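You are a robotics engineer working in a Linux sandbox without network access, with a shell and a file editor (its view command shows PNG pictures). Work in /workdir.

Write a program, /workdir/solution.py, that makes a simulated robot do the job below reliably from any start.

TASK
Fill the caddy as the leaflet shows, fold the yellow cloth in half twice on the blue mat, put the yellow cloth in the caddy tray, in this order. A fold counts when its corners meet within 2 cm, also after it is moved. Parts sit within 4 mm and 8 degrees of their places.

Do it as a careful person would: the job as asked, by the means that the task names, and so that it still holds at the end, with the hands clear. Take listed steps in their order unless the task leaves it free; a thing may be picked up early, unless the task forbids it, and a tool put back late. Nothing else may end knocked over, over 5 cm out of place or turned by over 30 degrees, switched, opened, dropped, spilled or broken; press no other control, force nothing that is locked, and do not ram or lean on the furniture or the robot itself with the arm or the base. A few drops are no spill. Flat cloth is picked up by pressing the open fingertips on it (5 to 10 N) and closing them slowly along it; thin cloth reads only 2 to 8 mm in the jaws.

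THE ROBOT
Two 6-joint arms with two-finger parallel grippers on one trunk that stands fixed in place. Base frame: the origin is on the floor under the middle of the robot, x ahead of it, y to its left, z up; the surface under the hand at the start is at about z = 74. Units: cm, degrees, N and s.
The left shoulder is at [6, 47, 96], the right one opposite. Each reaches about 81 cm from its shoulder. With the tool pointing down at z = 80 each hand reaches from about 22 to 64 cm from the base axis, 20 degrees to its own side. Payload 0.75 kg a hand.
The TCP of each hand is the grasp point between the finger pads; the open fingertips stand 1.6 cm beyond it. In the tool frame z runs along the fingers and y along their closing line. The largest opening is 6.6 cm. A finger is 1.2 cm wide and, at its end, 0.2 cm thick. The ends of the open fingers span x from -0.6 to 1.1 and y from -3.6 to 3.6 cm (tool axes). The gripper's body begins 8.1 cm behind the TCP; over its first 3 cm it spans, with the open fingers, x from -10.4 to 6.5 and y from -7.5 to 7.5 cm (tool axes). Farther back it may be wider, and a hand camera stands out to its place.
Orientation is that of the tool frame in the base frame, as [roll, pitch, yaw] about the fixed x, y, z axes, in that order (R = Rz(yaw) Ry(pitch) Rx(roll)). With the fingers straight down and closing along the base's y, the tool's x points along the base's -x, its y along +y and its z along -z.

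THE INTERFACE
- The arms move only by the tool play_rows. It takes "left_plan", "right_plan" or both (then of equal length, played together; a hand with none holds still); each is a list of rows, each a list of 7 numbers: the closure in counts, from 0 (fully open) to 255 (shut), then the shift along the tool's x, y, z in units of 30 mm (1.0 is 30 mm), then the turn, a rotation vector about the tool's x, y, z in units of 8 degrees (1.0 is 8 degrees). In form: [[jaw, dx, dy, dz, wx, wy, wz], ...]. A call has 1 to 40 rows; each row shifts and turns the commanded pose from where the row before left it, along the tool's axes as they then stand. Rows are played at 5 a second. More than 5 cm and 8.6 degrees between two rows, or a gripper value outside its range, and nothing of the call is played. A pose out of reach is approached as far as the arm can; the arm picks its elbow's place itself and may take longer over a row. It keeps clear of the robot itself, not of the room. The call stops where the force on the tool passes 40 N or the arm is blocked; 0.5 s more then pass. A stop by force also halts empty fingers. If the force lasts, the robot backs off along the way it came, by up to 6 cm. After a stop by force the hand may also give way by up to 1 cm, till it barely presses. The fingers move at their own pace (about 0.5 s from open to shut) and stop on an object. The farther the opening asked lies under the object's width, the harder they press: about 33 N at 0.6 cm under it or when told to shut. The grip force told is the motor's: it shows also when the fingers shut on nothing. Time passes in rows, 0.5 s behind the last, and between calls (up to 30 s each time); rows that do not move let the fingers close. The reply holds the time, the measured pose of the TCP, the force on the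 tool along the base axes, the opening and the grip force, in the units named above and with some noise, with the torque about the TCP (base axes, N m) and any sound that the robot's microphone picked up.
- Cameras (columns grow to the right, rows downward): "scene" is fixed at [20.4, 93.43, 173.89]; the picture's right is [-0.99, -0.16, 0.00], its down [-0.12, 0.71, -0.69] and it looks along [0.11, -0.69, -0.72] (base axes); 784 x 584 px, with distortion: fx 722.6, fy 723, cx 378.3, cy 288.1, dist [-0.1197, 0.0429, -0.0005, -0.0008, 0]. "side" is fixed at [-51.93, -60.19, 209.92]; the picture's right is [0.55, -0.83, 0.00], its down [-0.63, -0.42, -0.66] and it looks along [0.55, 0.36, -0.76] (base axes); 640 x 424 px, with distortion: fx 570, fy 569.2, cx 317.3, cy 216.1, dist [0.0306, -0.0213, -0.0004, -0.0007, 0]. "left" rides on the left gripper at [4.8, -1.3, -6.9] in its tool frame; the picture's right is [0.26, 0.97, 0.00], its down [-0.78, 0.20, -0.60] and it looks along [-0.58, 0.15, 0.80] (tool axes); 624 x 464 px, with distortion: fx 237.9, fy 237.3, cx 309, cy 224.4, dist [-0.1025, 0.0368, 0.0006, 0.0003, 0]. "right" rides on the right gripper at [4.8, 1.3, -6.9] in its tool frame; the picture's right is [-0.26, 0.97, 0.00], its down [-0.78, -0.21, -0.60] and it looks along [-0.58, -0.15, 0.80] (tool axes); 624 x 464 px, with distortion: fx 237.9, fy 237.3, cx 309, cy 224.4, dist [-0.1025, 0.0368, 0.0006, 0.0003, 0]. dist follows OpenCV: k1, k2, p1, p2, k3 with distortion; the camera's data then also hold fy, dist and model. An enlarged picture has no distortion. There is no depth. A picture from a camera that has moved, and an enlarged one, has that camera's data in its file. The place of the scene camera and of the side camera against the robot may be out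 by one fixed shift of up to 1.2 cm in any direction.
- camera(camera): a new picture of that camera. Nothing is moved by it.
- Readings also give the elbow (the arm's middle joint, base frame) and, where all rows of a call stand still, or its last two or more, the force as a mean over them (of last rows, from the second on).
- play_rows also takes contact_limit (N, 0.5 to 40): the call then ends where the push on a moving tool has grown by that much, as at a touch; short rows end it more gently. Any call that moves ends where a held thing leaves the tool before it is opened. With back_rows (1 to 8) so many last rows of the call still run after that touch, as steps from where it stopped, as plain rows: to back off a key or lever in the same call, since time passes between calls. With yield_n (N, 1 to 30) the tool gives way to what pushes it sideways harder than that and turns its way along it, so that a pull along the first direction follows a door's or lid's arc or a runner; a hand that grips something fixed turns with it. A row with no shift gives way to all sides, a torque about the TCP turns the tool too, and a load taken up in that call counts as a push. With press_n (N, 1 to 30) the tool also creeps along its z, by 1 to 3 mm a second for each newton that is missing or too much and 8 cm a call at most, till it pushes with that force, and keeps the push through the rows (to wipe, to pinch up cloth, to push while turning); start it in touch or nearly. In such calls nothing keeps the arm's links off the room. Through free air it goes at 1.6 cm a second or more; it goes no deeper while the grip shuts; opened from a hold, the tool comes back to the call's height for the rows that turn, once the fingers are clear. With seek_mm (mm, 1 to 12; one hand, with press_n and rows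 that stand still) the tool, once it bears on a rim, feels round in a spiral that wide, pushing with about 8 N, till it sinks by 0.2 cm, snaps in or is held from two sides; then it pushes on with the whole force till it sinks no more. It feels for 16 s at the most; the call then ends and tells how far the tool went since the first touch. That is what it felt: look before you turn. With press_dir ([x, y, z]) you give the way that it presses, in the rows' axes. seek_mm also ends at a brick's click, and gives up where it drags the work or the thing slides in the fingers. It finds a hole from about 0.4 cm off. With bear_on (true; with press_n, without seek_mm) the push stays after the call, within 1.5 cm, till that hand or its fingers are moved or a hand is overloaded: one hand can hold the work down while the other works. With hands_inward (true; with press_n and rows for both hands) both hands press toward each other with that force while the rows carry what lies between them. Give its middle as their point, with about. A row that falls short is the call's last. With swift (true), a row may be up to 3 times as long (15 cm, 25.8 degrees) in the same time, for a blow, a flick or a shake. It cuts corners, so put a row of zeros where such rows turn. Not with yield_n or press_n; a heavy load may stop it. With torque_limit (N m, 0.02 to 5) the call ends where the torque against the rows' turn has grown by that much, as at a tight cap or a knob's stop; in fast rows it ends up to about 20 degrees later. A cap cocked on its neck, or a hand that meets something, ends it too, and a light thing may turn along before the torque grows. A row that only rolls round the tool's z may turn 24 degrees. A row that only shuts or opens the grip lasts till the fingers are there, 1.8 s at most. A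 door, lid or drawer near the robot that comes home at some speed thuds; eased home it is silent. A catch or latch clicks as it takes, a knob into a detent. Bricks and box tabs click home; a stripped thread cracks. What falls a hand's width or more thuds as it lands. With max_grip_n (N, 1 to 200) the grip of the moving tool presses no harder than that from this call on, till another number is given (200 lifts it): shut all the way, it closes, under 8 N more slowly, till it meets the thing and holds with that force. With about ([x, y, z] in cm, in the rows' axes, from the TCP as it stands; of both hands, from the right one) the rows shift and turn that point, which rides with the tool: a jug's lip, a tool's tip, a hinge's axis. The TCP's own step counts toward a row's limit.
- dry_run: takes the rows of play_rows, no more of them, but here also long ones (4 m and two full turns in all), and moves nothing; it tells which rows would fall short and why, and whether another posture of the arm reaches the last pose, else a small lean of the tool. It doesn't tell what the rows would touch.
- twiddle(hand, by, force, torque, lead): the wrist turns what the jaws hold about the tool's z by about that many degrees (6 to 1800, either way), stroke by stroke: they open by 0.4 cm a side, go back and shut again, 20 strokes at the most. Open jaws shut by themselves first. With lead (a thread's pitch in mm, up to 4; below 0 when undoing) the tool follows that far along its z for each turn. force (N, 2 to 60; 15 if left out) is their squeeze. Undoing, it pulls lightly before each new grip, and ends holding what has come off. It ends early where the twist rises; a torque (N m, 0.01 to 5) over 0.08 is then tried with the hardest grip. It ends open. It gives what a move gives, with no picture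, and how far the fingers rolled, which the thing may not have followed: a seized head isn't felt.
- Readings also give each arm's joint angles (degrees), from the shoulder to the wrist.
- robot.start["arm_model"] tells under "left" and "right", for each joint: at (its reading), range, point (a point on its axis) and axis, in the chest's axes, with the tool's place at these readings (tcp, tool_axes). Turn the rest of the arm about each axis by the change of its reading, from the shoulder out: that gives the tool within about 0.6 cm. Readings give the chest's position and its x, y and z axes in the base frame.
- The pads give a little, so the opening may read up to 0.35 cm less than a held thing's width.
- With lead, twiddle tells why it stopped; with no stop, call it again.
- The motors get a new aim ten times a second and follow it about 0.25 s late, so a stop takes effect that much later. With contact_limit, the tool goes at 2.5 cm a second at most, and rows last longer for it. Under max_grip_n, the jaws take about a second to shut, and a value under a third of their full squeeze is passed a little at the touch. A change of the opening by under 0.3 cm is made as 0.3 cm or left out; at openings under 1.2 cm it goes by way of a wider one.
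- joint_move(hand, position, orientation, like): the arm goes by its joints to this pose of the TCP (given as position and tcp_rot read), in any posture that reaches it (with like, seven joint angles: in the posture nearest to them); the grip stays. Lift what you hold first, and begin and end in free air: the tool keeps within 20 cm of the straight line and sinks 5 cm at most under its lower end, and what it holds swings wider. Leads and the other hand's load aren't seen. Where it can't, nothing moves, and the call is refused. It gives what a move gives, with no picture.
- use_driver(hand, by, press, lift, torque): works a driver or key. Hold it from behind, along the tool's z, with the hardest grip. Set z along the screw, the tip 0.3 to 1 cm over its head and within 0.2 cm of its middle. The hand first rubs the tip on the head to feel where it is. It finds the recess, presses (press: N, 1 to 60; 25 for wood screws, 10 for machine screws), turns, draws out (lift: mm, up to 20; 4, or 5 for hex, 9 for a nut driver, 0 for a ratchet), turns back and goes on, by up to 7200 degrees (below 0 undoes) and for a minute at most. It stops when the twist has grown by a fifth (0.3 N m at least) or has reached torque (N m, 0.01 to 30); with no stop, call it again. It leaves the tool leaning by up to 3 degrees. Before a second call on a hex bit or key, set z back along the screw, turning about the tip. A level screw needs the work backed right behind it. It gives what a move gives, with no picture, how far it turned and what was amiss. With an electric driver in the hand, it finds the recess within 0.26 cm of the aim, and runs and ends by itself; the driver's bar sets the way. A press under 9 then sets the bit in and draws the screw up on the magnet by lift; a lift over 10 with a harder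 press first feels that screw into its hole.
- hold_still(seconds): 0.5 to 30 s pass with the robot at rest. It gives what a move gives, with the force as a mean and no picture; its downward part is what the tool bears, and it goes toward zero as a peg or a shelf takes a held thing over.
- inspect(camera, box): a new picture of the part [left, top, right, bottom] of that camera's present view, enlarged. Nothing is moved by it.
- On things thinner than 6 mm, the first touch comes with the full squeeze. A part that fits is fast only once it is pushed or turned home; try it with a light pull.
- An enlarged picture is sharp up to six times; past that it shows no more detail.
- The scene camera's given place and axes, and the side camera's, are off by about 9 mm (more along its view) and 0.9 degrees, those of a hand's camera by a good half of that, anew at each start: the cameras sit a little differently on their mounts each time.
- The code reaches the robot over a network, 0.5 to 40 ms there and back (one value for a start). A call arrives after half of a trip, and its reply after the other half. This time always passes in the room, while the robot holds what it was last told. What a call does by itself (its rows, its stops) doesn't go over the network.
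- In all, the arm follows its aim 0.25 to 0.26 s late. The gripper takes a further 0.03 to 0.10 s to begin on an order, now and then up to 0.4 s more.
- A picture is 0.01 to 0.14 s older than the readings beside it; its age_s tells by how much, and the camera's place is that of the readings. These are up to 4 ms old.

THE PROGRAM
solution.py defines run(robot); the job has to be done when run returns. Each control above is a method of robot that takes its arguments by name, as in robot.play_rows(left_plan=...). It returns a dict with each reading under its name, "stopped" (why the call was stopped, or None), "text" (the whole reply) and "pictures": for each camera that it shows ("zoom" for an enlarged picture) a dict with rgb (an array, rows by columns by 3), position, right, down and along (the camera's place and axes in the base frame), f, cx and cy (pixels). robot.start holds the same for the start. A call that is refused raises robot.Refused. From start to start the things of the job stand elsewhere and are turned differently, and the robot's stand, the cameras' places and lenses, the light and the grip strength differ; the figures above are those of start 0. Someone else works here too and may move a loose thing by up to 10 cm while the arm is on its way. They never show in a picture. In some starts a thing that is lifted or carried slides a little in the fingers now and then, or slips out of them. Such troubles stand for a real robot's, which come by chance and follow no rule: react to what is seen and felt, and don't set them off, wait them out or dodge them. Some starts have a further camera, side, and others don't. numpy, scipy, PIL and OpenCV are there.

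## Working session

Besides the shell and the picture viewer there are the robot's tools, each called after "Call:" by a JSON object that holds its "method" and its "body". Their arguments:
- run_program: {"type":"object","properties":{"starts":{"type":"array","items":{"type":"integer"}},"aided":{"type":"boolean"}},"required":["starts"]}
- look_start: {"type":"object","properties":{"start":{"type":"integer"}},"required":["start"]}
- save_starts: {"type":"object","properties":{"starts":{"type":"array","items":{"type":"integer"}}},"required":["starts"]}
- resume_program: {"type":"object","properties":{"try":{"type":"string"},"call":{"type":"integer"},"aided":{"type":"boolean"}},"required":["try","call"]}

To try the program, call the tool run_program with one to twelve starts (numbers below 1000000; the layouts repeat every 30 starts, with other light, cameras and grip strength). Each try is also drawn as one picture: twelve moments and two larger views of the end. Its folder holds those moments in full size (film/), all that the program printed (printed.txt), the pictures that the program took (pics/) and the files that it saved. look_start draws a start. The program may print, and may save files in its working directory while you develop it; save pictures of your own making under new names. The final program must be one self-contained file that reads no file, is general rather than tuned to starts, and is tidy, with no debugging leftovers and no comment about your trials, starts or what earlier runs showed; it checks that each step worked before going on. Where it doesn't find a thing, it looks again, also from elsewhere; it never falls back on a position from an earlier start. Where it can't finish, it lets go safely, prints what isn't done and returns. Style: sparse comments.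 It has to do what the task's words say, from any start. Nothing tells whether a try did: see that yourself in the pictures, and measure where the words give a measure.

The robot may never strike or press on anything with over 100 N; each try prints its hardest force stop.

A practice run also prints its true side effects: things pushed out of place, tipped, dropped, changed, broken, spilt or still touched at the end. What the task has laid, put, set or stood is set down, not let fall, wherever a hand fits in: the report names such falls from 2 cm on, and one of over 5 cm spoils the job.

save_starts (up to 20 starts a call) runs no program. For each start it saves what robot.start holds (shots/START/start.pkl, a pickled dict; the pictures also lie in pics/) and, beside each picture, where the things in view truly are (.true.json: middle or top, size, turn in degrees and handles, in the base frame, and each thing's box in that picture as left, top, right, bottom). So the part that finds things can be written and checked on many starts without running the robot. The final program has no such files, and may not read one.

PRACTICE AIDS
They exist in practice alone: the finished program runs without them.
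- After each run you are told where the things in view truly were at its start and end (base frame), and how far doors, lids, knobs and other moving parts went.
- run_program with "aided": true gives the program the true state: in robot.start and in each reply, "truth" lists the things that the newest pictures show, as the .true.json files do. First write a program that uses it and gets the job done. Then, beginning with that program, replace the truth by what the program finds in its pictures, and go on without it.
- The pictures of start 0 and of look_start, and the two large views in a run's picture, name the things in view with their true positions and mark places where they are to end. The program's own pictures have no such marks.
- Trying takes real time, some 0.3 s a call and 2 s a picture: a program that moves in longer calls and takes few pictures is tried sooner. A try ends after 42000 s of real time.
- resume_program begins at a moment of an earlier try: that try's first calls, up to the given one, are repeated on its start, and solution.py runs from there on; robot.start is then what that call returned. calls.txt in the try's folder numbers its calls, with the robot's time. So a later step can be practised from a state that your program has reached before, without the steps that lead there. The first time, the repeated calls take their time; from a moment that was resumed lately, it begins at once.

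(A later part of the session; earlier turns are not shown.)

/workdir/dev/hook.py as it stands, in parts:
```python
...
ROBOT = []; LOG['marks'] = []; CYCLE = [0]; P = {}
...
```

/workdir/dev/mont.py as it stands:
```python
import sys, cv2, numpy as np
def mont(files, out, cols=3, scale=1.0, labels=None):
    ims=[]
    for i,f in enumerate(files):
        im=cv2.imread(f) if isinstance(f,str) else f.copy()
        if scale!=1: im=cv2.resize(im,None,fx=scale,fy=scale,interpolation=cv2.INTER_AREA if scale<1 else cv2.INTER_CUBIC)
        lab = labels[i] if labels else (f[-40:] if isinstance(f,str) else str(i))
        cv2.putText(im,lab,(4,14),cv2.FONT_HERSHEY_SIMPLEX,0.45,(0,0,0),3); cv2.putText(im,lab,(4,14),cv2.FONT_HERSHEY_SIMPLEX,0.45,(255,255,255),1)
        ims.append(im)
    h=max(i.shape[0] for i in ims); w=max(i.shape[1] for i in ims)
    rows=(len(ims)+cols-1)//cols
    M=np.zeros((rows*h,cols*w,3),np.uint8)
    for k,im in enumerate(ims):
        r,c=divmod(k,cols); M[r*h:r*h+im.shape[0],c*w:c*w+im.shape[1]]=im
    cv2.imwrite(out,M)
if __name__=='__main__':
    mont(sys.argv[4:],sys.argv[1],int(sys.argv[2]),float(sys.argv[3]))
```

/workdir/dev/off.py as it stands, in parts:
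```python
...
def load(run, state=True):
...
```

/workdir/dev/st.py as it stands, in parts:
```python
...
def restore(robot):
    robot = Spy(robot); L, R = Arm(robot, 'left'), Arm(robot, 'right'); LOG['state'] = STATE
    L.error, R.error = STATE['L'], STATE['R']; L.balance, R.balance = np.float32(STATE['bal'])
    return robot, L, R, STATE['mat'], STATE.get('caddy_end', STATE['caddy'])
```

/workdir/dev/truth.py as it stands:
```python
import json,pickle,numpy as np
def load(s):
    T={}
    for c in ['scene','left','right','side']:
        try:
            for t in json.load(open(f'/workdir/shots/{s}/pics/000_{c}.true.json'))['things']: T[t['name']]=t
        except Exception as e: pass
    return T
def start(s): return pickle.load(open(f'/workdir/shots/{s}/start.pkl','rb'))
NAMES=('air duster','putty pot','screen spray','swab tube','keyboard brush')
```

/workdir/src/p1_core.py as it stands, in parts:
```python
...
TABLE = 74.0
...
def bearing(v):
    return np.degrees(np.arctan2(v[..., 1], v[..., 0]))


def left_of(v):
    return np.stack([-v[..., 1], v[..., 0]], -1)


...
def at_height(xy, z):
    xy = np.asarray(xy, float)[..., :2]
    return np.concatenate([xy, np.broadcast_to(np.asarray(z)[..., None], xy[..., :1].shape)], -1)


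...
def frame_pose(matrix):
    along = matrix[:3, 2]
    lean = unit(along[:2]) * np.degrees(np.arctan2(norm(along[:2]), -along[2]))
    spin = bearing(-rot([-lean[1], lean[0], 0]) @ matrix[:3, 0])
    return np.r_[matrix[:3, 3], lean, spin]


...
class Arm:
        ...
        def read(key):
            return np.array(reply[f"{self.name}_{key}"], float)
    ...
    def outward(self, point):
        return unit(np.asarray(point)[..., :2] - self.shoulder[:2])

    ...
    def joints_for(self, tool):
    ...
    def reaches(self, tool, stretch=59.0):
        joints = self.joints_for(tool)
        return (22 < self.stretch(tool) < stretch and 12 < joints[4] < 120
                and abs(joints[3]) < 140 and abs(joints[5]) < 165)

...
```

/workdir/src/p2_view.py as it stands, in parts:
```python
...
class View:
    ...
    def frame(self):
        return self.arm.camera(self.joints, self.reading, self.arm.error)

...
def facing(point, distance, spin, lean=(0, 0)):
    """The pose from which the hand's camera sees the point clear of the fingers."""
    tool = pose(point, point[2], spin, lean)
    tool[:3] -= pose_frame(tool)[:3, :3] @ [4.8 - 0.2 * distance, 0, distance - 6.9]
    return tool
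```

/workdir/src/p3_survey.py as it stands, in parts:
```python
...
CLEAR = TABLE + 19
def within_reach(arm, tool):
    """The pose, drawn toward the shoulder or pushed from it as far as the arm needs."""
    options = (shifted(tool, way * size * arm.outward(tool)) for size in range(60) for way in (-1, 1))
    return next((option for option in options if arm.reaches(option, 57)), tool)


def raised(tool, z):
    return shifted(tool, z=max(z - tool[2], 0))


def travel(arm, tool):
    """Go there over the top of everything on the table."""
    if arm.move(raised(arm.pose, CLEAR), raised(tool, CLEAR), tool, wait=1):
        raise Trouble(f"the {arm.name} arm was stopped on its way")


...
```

```bash
cd /workdir; for f in dev/mk.sh dev/hook.py dev/c1.py dev/cy.py dev/y1.py dev/y2.py dev/rs.py dev/st.py dev/state.py dev/ed.py dev/ms.py dev/cs.py dev/t14.py dev/off.py; do echo "=== $f"; cat $f; done
```

```text
=== dev/mk.sh
#!/bin/sh
# dev/mk.sh experiment.py : solution.py = sources (without the final run) + hook + experiment
cd /workdir; cat $(ls src/p*.py | grep -v p9_) dev/hook.py "$@" > solution.py; python3 -m py_compile solution.py
=== dev/hook.py

import pickle, time
np.set_printoptions(precision=2, suppress=True, linewidth=200)
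LOG = dict(views=[], ev=[]); T0 = time.time(); TRUTH = {}; LAST = {}; NCALL = [0]; NOW = [0]
def note_(*a):
    with open('log.txt', 'a') as f: print('[%d %.0f %.0f]' % (NCALL[0], NOW[0], time.time() - T0), *a, file=f)
def dump(): pickle.dump(LOG, open('log.pkl', 'wb'))
class Spy:
    def __init__(s, robot):
        s.r = robot; s.start = robot.start; s.Refused = robot.Refused; s.take(robot.start)
        LOG['start'] = {k: v for k, v in robot.start.items() if k != 'pictures'}
    def take(s, r):
        LAST.update({a: b for a, b in r.items() if a.startswith(('left_', 'right_'))})
        NOW[0] = r.get('time', NOW[0]) or 0
        for t in r.get('truth') or []: TRUTH[t['name']] = dict(t, at=NCALL[0])
    def __getattr__(s, k):
        def f(**kw):
            r = getattr(s.r, k)(**kw); NCALL[0] += 1; s.take(r)
            if r.get('stopped'): note_('STOP', k, r['stopped'])
            for name, pic in (r.get('pictures') or {}).items():
                LOG['views'].append(dict(call=NCALL[0], cam=kw.get('camera'), pic={a: b for a, b in pic.items() if a != 'rgb'},
                    reply=dict(LAST, truth=r.get('truth'))))
            return r
        return f
def shot(robot, tag, cam='scene'):
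    robot.camera(camera=cam); t = TRUTH['yellow cloth']; LOG['views'][-1]['tag'] = tag
    note_('SHOT', tag, t['at'] == NCALL[0], t['own_corners'], t['lies_open'], t['top_z'], {k: v for k, v in t.items() if k not in ('name', 'centre', 'corners', 'top_z', 'own_corners', 'lies_open', 'box', 'at')})
ROBOT = []; LOG['marks'] = []; CYCLE = [0]; P = {}
def mark(tag, arm=None, **kw):
    if arm is not None: look(arm)
    t = TRUTH.get('yellow cloth') or {}
    if arm is not None and t and t['at'] != NCALL[0] or tag in SHOTS: ROBOT[0].camera(camera='scene'); t = TRUTH.get('yellow cloth') or {}
    LOG['views'][-1]['tag'] = '%d %s' % (CYCLE[0], tag)
    LOG['marks'].append(dict(kw, tag=tag, cycle=CYCLE[0], call=NCALL[0], t=NOW[0], view=len(LOG['views']) - 1, P=dict(P), arm=arm and arm.name,
        c=np.array(t.get('own_corners', np.zeros((4, 3)))), open=t.get('lies_open'), top=t.get('top_z'), fresh=t.get('at') == NCALL[0],
        **{a.name: dict(tool=a.tool, gap=float(a.gap), force=a.force) for a in ROBOT[1:]}))
    note_('MARK', tag, *['%.2f' % a.gap for a in ROBOT[1:]], kw)
SHOTS = set()
def where(item):
    t = TRUTH.get(item.name) or {}
    return np.r_[t.get('centre', [0, 0, 0]), t.get('tilt', 0)]
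=== dev/c1.py
import traceback
DROP = 0.4
def run(robot):
    robot = Spy(robot); L, R = Arm(robot, 'left'), Arm(robot, 'right'); ROBOT[:] = robot, L, R
    rng = np.random.default_rng(); seat = Filling.seat; dropped = set()
    def dropping(s, item, grasp, held):
        if item not in dropped and not dropped.add(item) and rng.random() < DROP:
            arm = grasp.arm; p = placed(s.table.caddy, [rng.uniform(-8, 8), rng.uniform(-10, 1), TABLE + rng.uniform(4, 7)])
            s.carry(item, arm, held, footed(gripping(p, bearing(arm.outward(p)), grasp.tilt) + [0, 0, 0, *(28 * heading(rng.uniform(0, 360))), 0], held.foot, p))
            arm.jaws(6.6); arm.jaws(0); raise Trouble('test drop')
        return seat(s, item, grasp, held)
    Filling.seat = dropping; ident = Filling.identify
    def zooming(s, views, item, near):
        place = ident(s, views, item, near)
        if place and item.cap_width == item.width:
            v = views[-1]; c = place.foot + place.axis * item.height / 2; p = v.project(c)
            try: robot.inspect(camera=v.arm.name, box=[int(x) for x in (*(p - 52), *(p + 52))]); mark('zoom', None, place=np.r_[place], item=item.name)
            except robot.Refused: pass
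        return place
    pass
    try:
        s = survey_table(robot, L, R); table = Table(s)
        LOG['state'] = dict(L=L.error, R=R.error, mat=s.mat, caddy=s.caddy, bal=(L.balance, R.balance))
        Filling(table).fill()
    except Exception: print(traceback.format_exc()[-400:])
    finally: dump(); print('t', NOW[0], round(time.time() - T0))
=== dev/cy.py
import traceback
SHOTS = {'hung', 'hung2', 'over', 'combed', 'fail'}
LIMIT = 300
STYLES = dict(hem=(0, 1.6, 1.9, 0), diag=(45, .7, .7, 0), deep=(45, 1.8, 1.8, 0), scoop=(45, .85, .85, 1))
CHOICES = dict(apex=[2], ridge=[-135], force=[8], more=[0.3], slack=[0.2], style=['hem'], soft=[3], in1=[0], bias1=[0], skew=[0], bias2=[0.2], run=[19], skim=[10.3], roll=[22], low=[1.8], speed=[4], push=[3], deep=[1.4])
def cycles(F):
    rng = np.random.default_rng(); LOG['state']['bench'] = F.bench; t0 = time.time(); quick = 0
    while time.time() - t0 < LIMIT and quick < 4:
        CYCLE[0] += 1; t1 = NOW[0]
        P.update({k: v[rng.integers(len(v))] for k, v in CHOICES.items()})
        try:
            F.fold_and_store(); F.take_back()
        except Trouble as e: mark('fail', None, why=str(e))
        except Exception: mark('fail', None, why=traceback.format_exc()[-400:])
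        try: F.put_down()
        except Exception as e: mark('fail', None, why='putdown ' + repr(e))
        for a in (F.left, F.right): a.untangle()
        quick = quick + 1 if NOW[0] - t1 < 40 else 0; dump()
def go(F, L, R): cycles(F)
=== dev/y1.py
import traceback
def run(robot):
    robot = Spy(robot); L, R = Arm(robot, 'left'), Arm(robot, 'right'); ROBOT[:] = robot, L, R
    rng = np.random.default_rng(); out = []
    try:
        s = survey_table(robot, L, R); table = Table(s)
        LOG['state'] = dict(L=L.error, R=R.error, mat=s.mat, caddy=s.caddy, bal=(L.balance, R.balance))
        try: Filling(table).fill()
        except Trouble as e:
            print(e)
            for a in (L, R): a.jaws(6.6); a.move(raised(a.pose, 95))
        LOG['state']['caddy_end'] = table.caddy; note_('FILLED')
        cycles(Folding(table))
    except Exception: print(traceback.format_exc()[-600:])
    finally: dump(); print('t', NOW[0], round(time.time() - T0))
=== dev/y2.py
def go(F, L, R):
    P.update({k: v[0] for k, v in CHOICES.items()}); SHOTS.add('paged')
    c = F.near_corners(F.find_cloth(F.at(12, 14)[:2]))
    F.first_fold(*F.take_corners(c)); F.store(*F.second_fold())
=== dev/rs.py
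import traceback
def setup(robot):
    robot, L, R, mat, caddy = restore(robot); ROBOT[:] = robot, L, R
    T = Table.__new__(Table); T.left, T.right, T.mat, T.caddy, T.places = L, R, mat, caddy, {}
    T.places = {i: T.well(i) for i in ITEMS}
    for a in (L, R): a.opening = 0.0 if a.gap < 1 else float(a.gap)
    return Folding(T), L, R
def run(robot):
    try: go(*setup(robot))
    except Exception: print(traceback.format_exc()[-500:])
    finally: dump(); print('t', NOW[0], round(time.time() - T0))
=== dev/st.py
STATE = {'L': np.array([0.0129, -0.4753, 0.2546, 1.5477, 0.057, -0.68, 0.0401, 0.0586, 0.0628, 0.1828, 0.3261, -0.1682, 0.2585, 0.4449, 0.7076, -0.6542, -0.2691]), 'R': np.array([0.2662, 0.1299, 0.0552, 1.1826, -2.2274, 5.4796, -0.0449, -0.0558, 0.0001, 0.1287, -0.1466, 0.048, -0.0271, -0.3352, -0.1941, 0.0497, 0.0594]), 'mat': np.array([50.6087, 18.0561, -99.2766]), 'caddy': np.array([49.9117, -17.2779, -99.2651]), 'bal': np.array([[1.0495, 1.0031, 0.9789], [1.0651, 1.0385, 1.0145]]), 'caddy_end': np.array([48.9742, -18.1364, -99.4154]), 'bench': np.array([31.9587, 4.4061, -12.0])}
def restore(robot):
    robot = Spy(robot); L, R = Arm(robot, 'left'), Arm(robot, 'right'); LOG['state'] = STATE
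    L.error, R.error = STATE['L'], STATE['R']; L.balance, R.balance = np.float32(STATE['bal'])
    return robot, L, R, STATE['mat'], STATE.get('caddy_end', STATE['caddy'])
=== dev/state.py
import sys,pickle,glob,numpy as np
S=pickle.load(open(glob.glob('/workdir/runs/'+sys.argv[1])[0]+'/log.pkl','rb'))['state']
print('STATE = {'+', '.join('%r: np.array(%r)'%(k,np.asarray(v,float).round(4).tolist()) for k,v in S.items())+'}')
print('''def restore(robot):
    robot = Spy(robot); L, R = Arm(robot, 'left'), Arm(robot, 'right'); LOG['state'] = STATE
    L.error, R.error = STATE['L'], STATE['R']; L.balance, R.balance = np.float32(STATE['bal'])
    return robot, L, R, STATE['mat'], STATE.get('caddy_end', STATE['caddy'])''')
=== dev/ed.py
def ed(f,*pairs):
    f='/workdir/'+f; s=open(f).read()
    for a,b in zip(pairs[::2],pairs[1::2]):
        if isinstance(a,tuple):
            i=s.index(a[0]); j=s.index(a[1],i) if a[1] else len(s); s=s[:i]+b+s[j:]
        else:
            assert s.count(a)==1,(s.count(a),a); s=s.replace(a,b)
    open(f,'w').write(s)
=== dev/ms.py
import sys,re
exec(open('/workdir/dev/off.py').read())
np.set_printoptions(precision=1)
def tips(m,a): return (m[a]['tool']@[0,0,1.6,1])[:3]
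def fmt(v): return re.sub(r'\s+',' ',str(np.round(v,1).tolist() if not isinstance(v,(str,type(None))) else v)).replace(', ',',')
STD=('tag','cycle','call','t','view','P','arm','c','open','top','fresh','left','right')
if __name__=='__main__':
  for run in sorted(glob.glob('/workdir/runs/'+sys.argv[1]+('' if '_' in sys.argv[1] else '*'))):
    for m in pickle.load(open(run+'/log.pkl','rb'))['marks']:
        if re.fullmatch(sys.argv[2],m['tag']) and (len(sys.argv)<4 or str(m['cycle']) in sys.argv[3].split(',') or '%s.%d'%(run.split('start')[-1],m['cycle']) in sys.argv[3].split(',')):
            print('%s.%d'%(run.split('start')[-1],m['cycle']),m['tag'],'v%d'%m['view'],*[k+'='+fmt(v) for k,v in m.items() if k not in STD],'c',fmt(m['c']),'L',fmt(tips(m,'left')),'R',fmt(tips(m,'right')))
=== dev/cs.py
exec(open('/workdir/dev/off.py').read())
# one line per run: caddy events
for run in sorted(glob.glob('/workdir/runs/'+sys.argv[1]+'*')):
    if not os.path.exists(run+'/log.pkl'): continue
    D=pickle.load(open(run+'/log.pkl','rb')); s=''; name=None
    for m in D['marks']:
        t=m['tag']
        if t=='identify':
            it=[i for i in ITEMS if i.name==m['item']][0]; k=m['sure'].argmax()
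            if name!=it.name: name=it.name; s+=' |'+name.split()[1][:3]
            e=norm(m['place'][:3]+m['place'][3:]*it.height/2-m['true'][:3])
            s+=' '+('WRSL'[k] if m['sure'][k]>3 else '?')+('!%.0f(v%d)'%(e,m['view']) if e>1.7 or m['sure'][k]<=3 else '')
        if t=='plan': s+=' %s%d%s'%(m['hand'][0],m['tilt'],{60:'',68:'s',132:'l'}[m['steepest']])
        if t=='dipped': s+=' d%d'%len(m['trace'])
        if t=='seated' and len(m['trace']): s+='/%.1f'%-m['trace'][-1][2]
        if t=='trouble': s+=' <%s>'%m['why'].split()[-1]
        if t=='overview' and (m['fits']==0 or norm(m['moved'][:2])>1): s+=' {%d,%.1f}'%(m['fits'],norm(m['moved'][:2]))
    print(run.split('start')[-1],s)
=== dev/t14.py
exec(open('/workdir/dev/off.py').read())
rows=[]
for run in sorted(glob.glob('/workdir/runs/05[34]*')):
    D=load(run.split('/')[-1]); S=D['state']; T=Table.__new__(Table); T.left,T.right,T.mat,T.caddy,T.places=D['arms']['left'],D['arms']['right'],S['mat'],S['caddy'],{}
    for m in D['marks']:
        if m['tag']=='overview': T.caddy=T.caddy+m['moved']
        if m['tag']!='identify': continue
        it=[i for i in ITEMS if i.name==m['item']][0]; vs=[D['view'](i) for i in range(m['view']-2,m['view']+1)]
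        kind='L' if m['true'][3]>30 else 'W' if norm(m['true'][:2]-T.well(it).foot[:2])<1.5 else 'S'
        spots=T.ground(m['true'][:2],22); r=[]
        for sure,p in (find_standing(vs,it,spots),find_lying(vs,it,spots)):
            mid=(p.foot+p.axis*it.height/2)[None]
            r+=[sure,*np.sort([lying_evidence(v,it,mid,p.axis)[0] for v in vs]),np.mean([outline_contrast(v,it,p.foot[None],p.axis)[0] for v in vs])/100]
        rows.append((kind,it.name.split()[1][:3],run[-2:],m['view'],np.array(r)))
pickle.dump(rows,open('/tmp/rows.pkl','wb'))
for k in 'LS':
    for n in ('dus','pot','spr','tub','bru'):
        R=[r for r in rows if r[0]==k and r[1]==n]; R.sort(key=lambda r:(r[4][5]-r[4][0])*(1 if k=='L' else -1))
        for r in R[:2]: print(*r[:4],len(R),(r[4][:5]*100).astype(int),(r[4][5:]*100).astype(int))
=== dev/off.py
import sys, glob, pickle, os
sys.path.insert(0,'/workdir/dev')
exec(''.join(open(f).read() for f in sorted(glob.glob('/workdir/src/p*.py'))))
from mont import mont
import truth as TR
np.set_printoptions(precision=2,suppress=True,linewidth=200)
class Rb: pass
def load(run, state=True):
    run = sorted(glob.glob('/workdir/runs/'+run))[-1]
    D=pickle.load(open(run+'/log.pkl','rb')); rb=Rb(); rb.start=D['start']
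    arms={n:Arm(rb,n) for n in ('left','right')}
    if state and 'state' in D: arms['left'].error=D['state']['L']; arms['right'].error=D['state']['R']
    if state and 'bal' in D.get('state',{}): arms['left'].balance,arms['right'].balance=D['state']['bal']
    fs=[f for f in sorted(glob.glob(run+'/pics/*.png')) if '/000_' not in f][-len(D['views']):]
    def view(i):
        l=D['views'][i]; a=arms[l['cam']]; a.note(l['reply'])
        v=View(a,dict(l['pic'],rgb=cv2.imread(fs[i])[...,::-1].copy())); v.call=l['call']; v.truth={t['name']:t for t in l['reply'].get('truth') or []}; v.tool=a.tool; v.log=l; v.file=fs[i]
        return v
    D.update(arms=arms,view=view,n=len(D['views']),files=fs,run=run)
    return D
def bgr(v): return cv2.imread(v.file)
def dots(im,px,col=(0,0,255),r=1,k=1):
    for p in np.reshape(px,(-1,2)):
        if np.abs(p).max()<5000: cv2.circle(im,(int((p[0]*k+(k-1)/2)*16),int((p[1]*k+(k-1)/2)*16)),int(r*16),col,-1,cv2.LINE_AA,4)
def top(D,i,centre,half=22,cell=.07,z=74.35):
    l=D['views'][i]; sp=grid((0,0),half,cell); sp=np.stack([centre[0]-sp[...,1],centre[1]-sp[...,0]],-1)
    if l['cam'] in D['arms']: v=D['view'](i); cam=v.frame
    else: v=View(D['arms']['left'],dict(l['pic'],rgb=cv2.imread(D['files'][i]))); cam=v.reading
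    im=np.uint8(sample(cv2.imread(D['files'][i]),v.project(at_height(sp,z),cam)))
    for t in l['reply'].get('truth') or []:
        if t['name']=='yellow cloth':
            for n,c in enumerate(t['own_corners']):
                p=(int((centre[1]-c[1]+half)/cell),int((centre[0]-c[0]+half)/cell)); cv2.circle(im,p,2,(0,0,255),-1); cv2.putText(im,str(n),p,0,.5,(0,0,255))
    return im
def marked(D,i):
    im=cv2.imread(D['files'][i])
    if D['views'][i]['cam'] in D['arms']:
        v=D['view'](i)
        if 'yellow cloth' in v.truth: dots(im,v.project(np.array(v.truth['yellow cloth']['own_corners'])),(0,0,255),2.5)
    return im
```

```bash
cd /workdir; cat > /tmp/a.py <<'E'
exec(open('/workdir/dev/off.py').read())
D=load('054_start42')
for i in range(23,32):
    v=D['view'](i); print(i,v.call,frame_pose(v.tool),v.frame[:3,3])
E
python3 /tmp/a.py; grep -n STOP runs/054_start42/log.txt | head; ls runs/054_start42
```

```text
23 55 [ 37.67 -12.69  99.72   6.85   6.96  47.64] [ 32.59 -16.39 105.29]
24 57 [32.81 -7.9  98.54 17.94 -2.98 12.52] [ 25.78  -7.51 103.14]
25 59 [ 33.38 -12.81  87.08  53.68  27.93  27.34] [ 25.51 -15.52  85.85]
26 70 [ 48.   -20.66  98.33  -2.35  17.77  74.94] [ 45.71 -27.08 103.28]
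27 72 [ 44.29 -16.43  99.29   5.38   9.33  46.11] [ 39.28 -20.26 104.86]
28 74 [ 44.04 -16.21  99.25   5.65   9.66  43.66] [ 38.86 -19.89 104.8 ]
29 76 [ 43.73 -15.74  99.65   7.48  11.23  40.3 ] [ 38.25 -19.3  104.97]
30 88 [ 53.02 -17.69  98.45  -1.98  18.36  73.64] [ 50.61 -24.11 103.31]
31 90 [ 49.31 -13.76  99.18   5.32   9.46  44.69] [ 44.22 -17.51 104.78]
calls.txt
film
film.png
log.pkl
log.txt
pics
printed.txt
solution.py
```

```bash
cd /workdir; sed -n 66,94p runs/054_start42/calls.txt | cut -c1-200; grep -n "^\[\(6[0-9]\|7[0-9]\|8[0-9]\|9[0-9]\) " runs/054_start42/log.txt | cut -c1-260
```

```text
66 104.9 s play_rows
67 106.8 s play_rows
68 108.4 s play_rows
69 111.1 s play_rows
70 111.1 s camera
71 112.8 s play_rows
72 112.8 s camera
73 113.5 s play_rows
74 113.5 s camera
75 115.3 s play_rows
76 115.3 s camera
77 116.1 s play_rows
78 116.8 s play_rows
79 117.5 s play_rows
80 118.2 s play_rows
81 119.0 s play_rows
82 119.7 s play_rows
83 121.6 s play_rows
84 122.9 s play_rows
85 126.2 s play_rows
86 127.5 s play_rows
87 129.5 s play_rows
88 129.5 s camera
89 131.2 s play_rows
90 131.2 s camera
91 131.9 s play_rows
92 131.9 s camera
93 133.7 s play_rows
94 133.7 s camera
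5:[63 100 98] MARK carry 6.60 4.27 {'lift': 4, 'detour': (0, 0)}
6:[66 105 102] MARK trouble 6.60 0.00 {'why': 'test drop', 'gap': array(0.)}
7:[74 114 109] MARK overview 6.60 6.60 {'fits': 3, 'moved': array([-0.12, -0.07,  0.12])}
8:[74 114 110] MARK identify 6.60 6.60 {'item': 'air duster', 'sure': array([ 0.,  0., 10., 10.]), 'place': array([52.59, -9.74, 74.4 ,  0.  ,  0.  ,  1.  ]), 'true': array([55.6, -5.8, 76.6, 90. ])}
9:[74 114 110] MARK plan 6.60 6.60 {'item': 'air duster', 'hand': 'right', 'tilt': 60, 'room': 0.565, 'steepest': 60}
10:[84 123 116] MARK trouble 6.60 0.00 {'why': 'the air duster is not firmly in the hand', 'gap': array(0.)}
11:[92 132 123] MARK overview 6.60 6.60 {'fits': 3, 'moved': array([ 0.04,  0.07, -0.04])}
12:[92 132 124] MARK identify 6.60 6.60 {'item': 'air duster', 'sure': array([ 0.,  0., 10., 10.]), 'place': array([51.83, -9.74, 74.4 ,  0.  ,  0.  ,  1.  ]), 'true': array([55.6, -5.8, 76.6, 90. ])}
13:[92 132 124] MARK plan 6.60 6.60 {'item': 'air duster', 'hand': 'right', 'tilt': 60, 'room': 0.565, 'steepest': 60}
```

```bash
cd /workdir; python3 dev/state.py 054_start42 > /tmp/st42.py; cat > /tmp/x.py <<'E'
def run(robot):
    robot, L, R, mat, caddy = restore(robot); ROBOT[:] = robot, L, R
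    point=np.array([52.,-9.]); arm=R; ahead=arm.outward(point)
    play=robot.r.play_rows
    def pr(**kw):
        r=play(**kw); print(np.array(kw['right_plan']).shape, r['text'][:500]); return r
    robot.r.play_rows=pr
    print(arm.pose, arm.joints, L.pose)
    for side in (-1,):
        stances = [raised(facing(at_height(point, TABLE + 3), 30, bearing(ahead) + 35 * side, tilt * ahead + 15 * side * left_of(ahead)), CLEAR) for tilt in range(10, 51, 5)]
        s=next((s for s in stances if arm.reaches(s, 57)), within_reach(arm, stances[4])); print(s, arm.joints_for(s))
        travel(arm,s); print(arm.pose)
E
dev/mk.sh /tmp/st42.py /tmp/x.py
```

```text
(no output)
```

Call:
{"method": "resume_program", "body": {"try": "054_start42", "call": 72, "aided": true}}

```text
start 42: the program ran to its end; ended at 114 s after 1 calls; force stops 0; side effects: none; picture: runs/055_start42/film.png
truly, at the start (base frame, cm): air duster middle [40.7, -8.3, 79.9], turned -96.0 degrees; putty pot middle [39.6, -19.7, 76.8], turned -145.0 degrees; screen spray middle [46.5, -19.8, 79.3], turned -94.0 degrees; swab tube middle [37.3, -2.0, 78.0], turned -70.0 degrees; keyboard brush middle [49.3, -29.1, 77.8], turned 115.0 degrees; yellow cloth middle [55.2, 19.9, 76.4], its own corners [[45.2, 19.6, 75.2], [50.9, 16.2, 74.3], [63.8, 16.0, 74.4], [54.2, 28.5, 74.3]], 22% lying open; blue mat top [48.9, 23.2, 74.2], turned -77.0 degrees; caddy tray top [58.9, -10.4, 74.4], turned -77.0 degrees; caddy middle [61.8, -9.7, 75.5], turned -77.0 degrees
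truly, at the end (base frame, cm): air duster middle [55.6, -5.8, 76.6], turned -47.0 degrees; putty pot middle [39.6, -19.7, 76.8], turned -145.0 degrees; screen spray middle [45.8, -20.0, 79.3], turned -96.0 degrees; swab tube middle [37.3, -2.0, 78.0], turned -70.0 degrees; keyboard brush middle [49.3, -29.1, 77.8], turned 115.0 degrees; yellow cloth middle [55.2, 19.9, 76.4], its own corners [[45.2, 19.6, 75.2], [50.9, 16.2, 74.3], [63.8, 16.0, 74.4], [54.2, 28.5, 74.3]], 22% lying open; blue mat top [48.9, 23.2, 74.2], turned -77.0 degrees; caddy tray top [56.3, -12.0, 74.4], turned -77.0 degrees; caddy middle [59.2, -11.4, 75.5], turned -77.0 degrees; fan carton middle [35.9, 54.5, 75.2], turned -70.0 degrees; white spares box right front ear middle [29.4, 61.9, 74.1], turned to -0.0 degrees (shut 90.0, open 0.0); white spares box right side middle [38.9, 64.2, 74.1], turned to 0.0 degrees (shut 90.0, open 0.0); paste carton middle [47.5, 57.8, 75.1], turned 7.0 degrees; white spares box inner wall middle [22.0, 72.8, 74.1], turned to 0.0 degrees (shut 90.0, open 0.0); white spares box wall top middle [24.3, 73.4, 74.1], turned to -0.0 degrees (shut 90.0, open 0.0); white spares box front wall middle [26.8, 74.0, 74.1], turned to -0.0 degrees (shut 90.0, open 0.0)
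truly, parts that move: white spares box right front ear turns from 90 (shut) to 0 (open) degrees: -0 at the start, -0 to -0 on the way, -0 at the end; white spares box right side turns from 90 (shut) to 0 (open) degrees: 0 at the start, 0 to 0 on the way, 0 at the end; white spares box right back ear turns from 90 (shut) to 0 (open) degrees: 0 at the start, 0 to 0 on the way, 0 at the end; white spares box right lid wing turns from 90 (shut) to 0 (open) degrees: 0 at the start, 0 to 0 on the way, 0 at the end; white spares box wall top turns from 90 (shut) to 0 (open) degrees: -0 at the start, -0 to -0 on the way, -0 at the end; white spares box inner wall turns from 90 (shut) to 0 (open) degrees: 0 at the start, 0 to 0 on the way, 0 at the end; white spares box front wall turns from 90 (shut) to 0 (open) degrees: -0 at the start, -0 to -0 on the way, -0 at the end; white spares box back wall turns from 90 (shut) to 0 (open) degrees: -0 at the start, -0 to -0 on the way, -0 at the end
[ 44.27 -16.42  99.27   5.38   9.33  46.11] [  37.7   19.9   76.6 -175.3  -73.6  168.4] [ 29.87  48.17 106.19   0.77   0.02   0.43]
[44.01 -7.05 98.62 17.26 -5.2   4.56] [ 53.19  36.86  51.06 -16.63  85.62  46.67]
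(8, 7) time: 113.6
left_position: [28.67, 48.84, 106.09]
left_tcp_rot: [177.9, -2.7, -179.0]
left_force: [1.3, -0.6, -4.2]
left_torque: [-0.04, -0.14, 0.03]
left_finger_gap: 6.6
left_grasp_force: 0.1
left_joint angles: [-2.7, -23.2, 0.0, 113.0, -2.2, 92.9, -1.9]
left_elbow: [-0.3, 46.69, 125.88]
right_position: [43.65, -15.46, 99.22]
right_tcp_rot: [176.8, 10.6, -134.7]
right_force: [-3.8, -3.0, -4.0]
right_torque: [-0.04, 0.0, 0.03]
right_finger_gap: 6.6
right_grasp_force: 0.1
right_joint angles: [38.
[ 44.05 -16.11  99.27   5.34   9.42  43.36]
```

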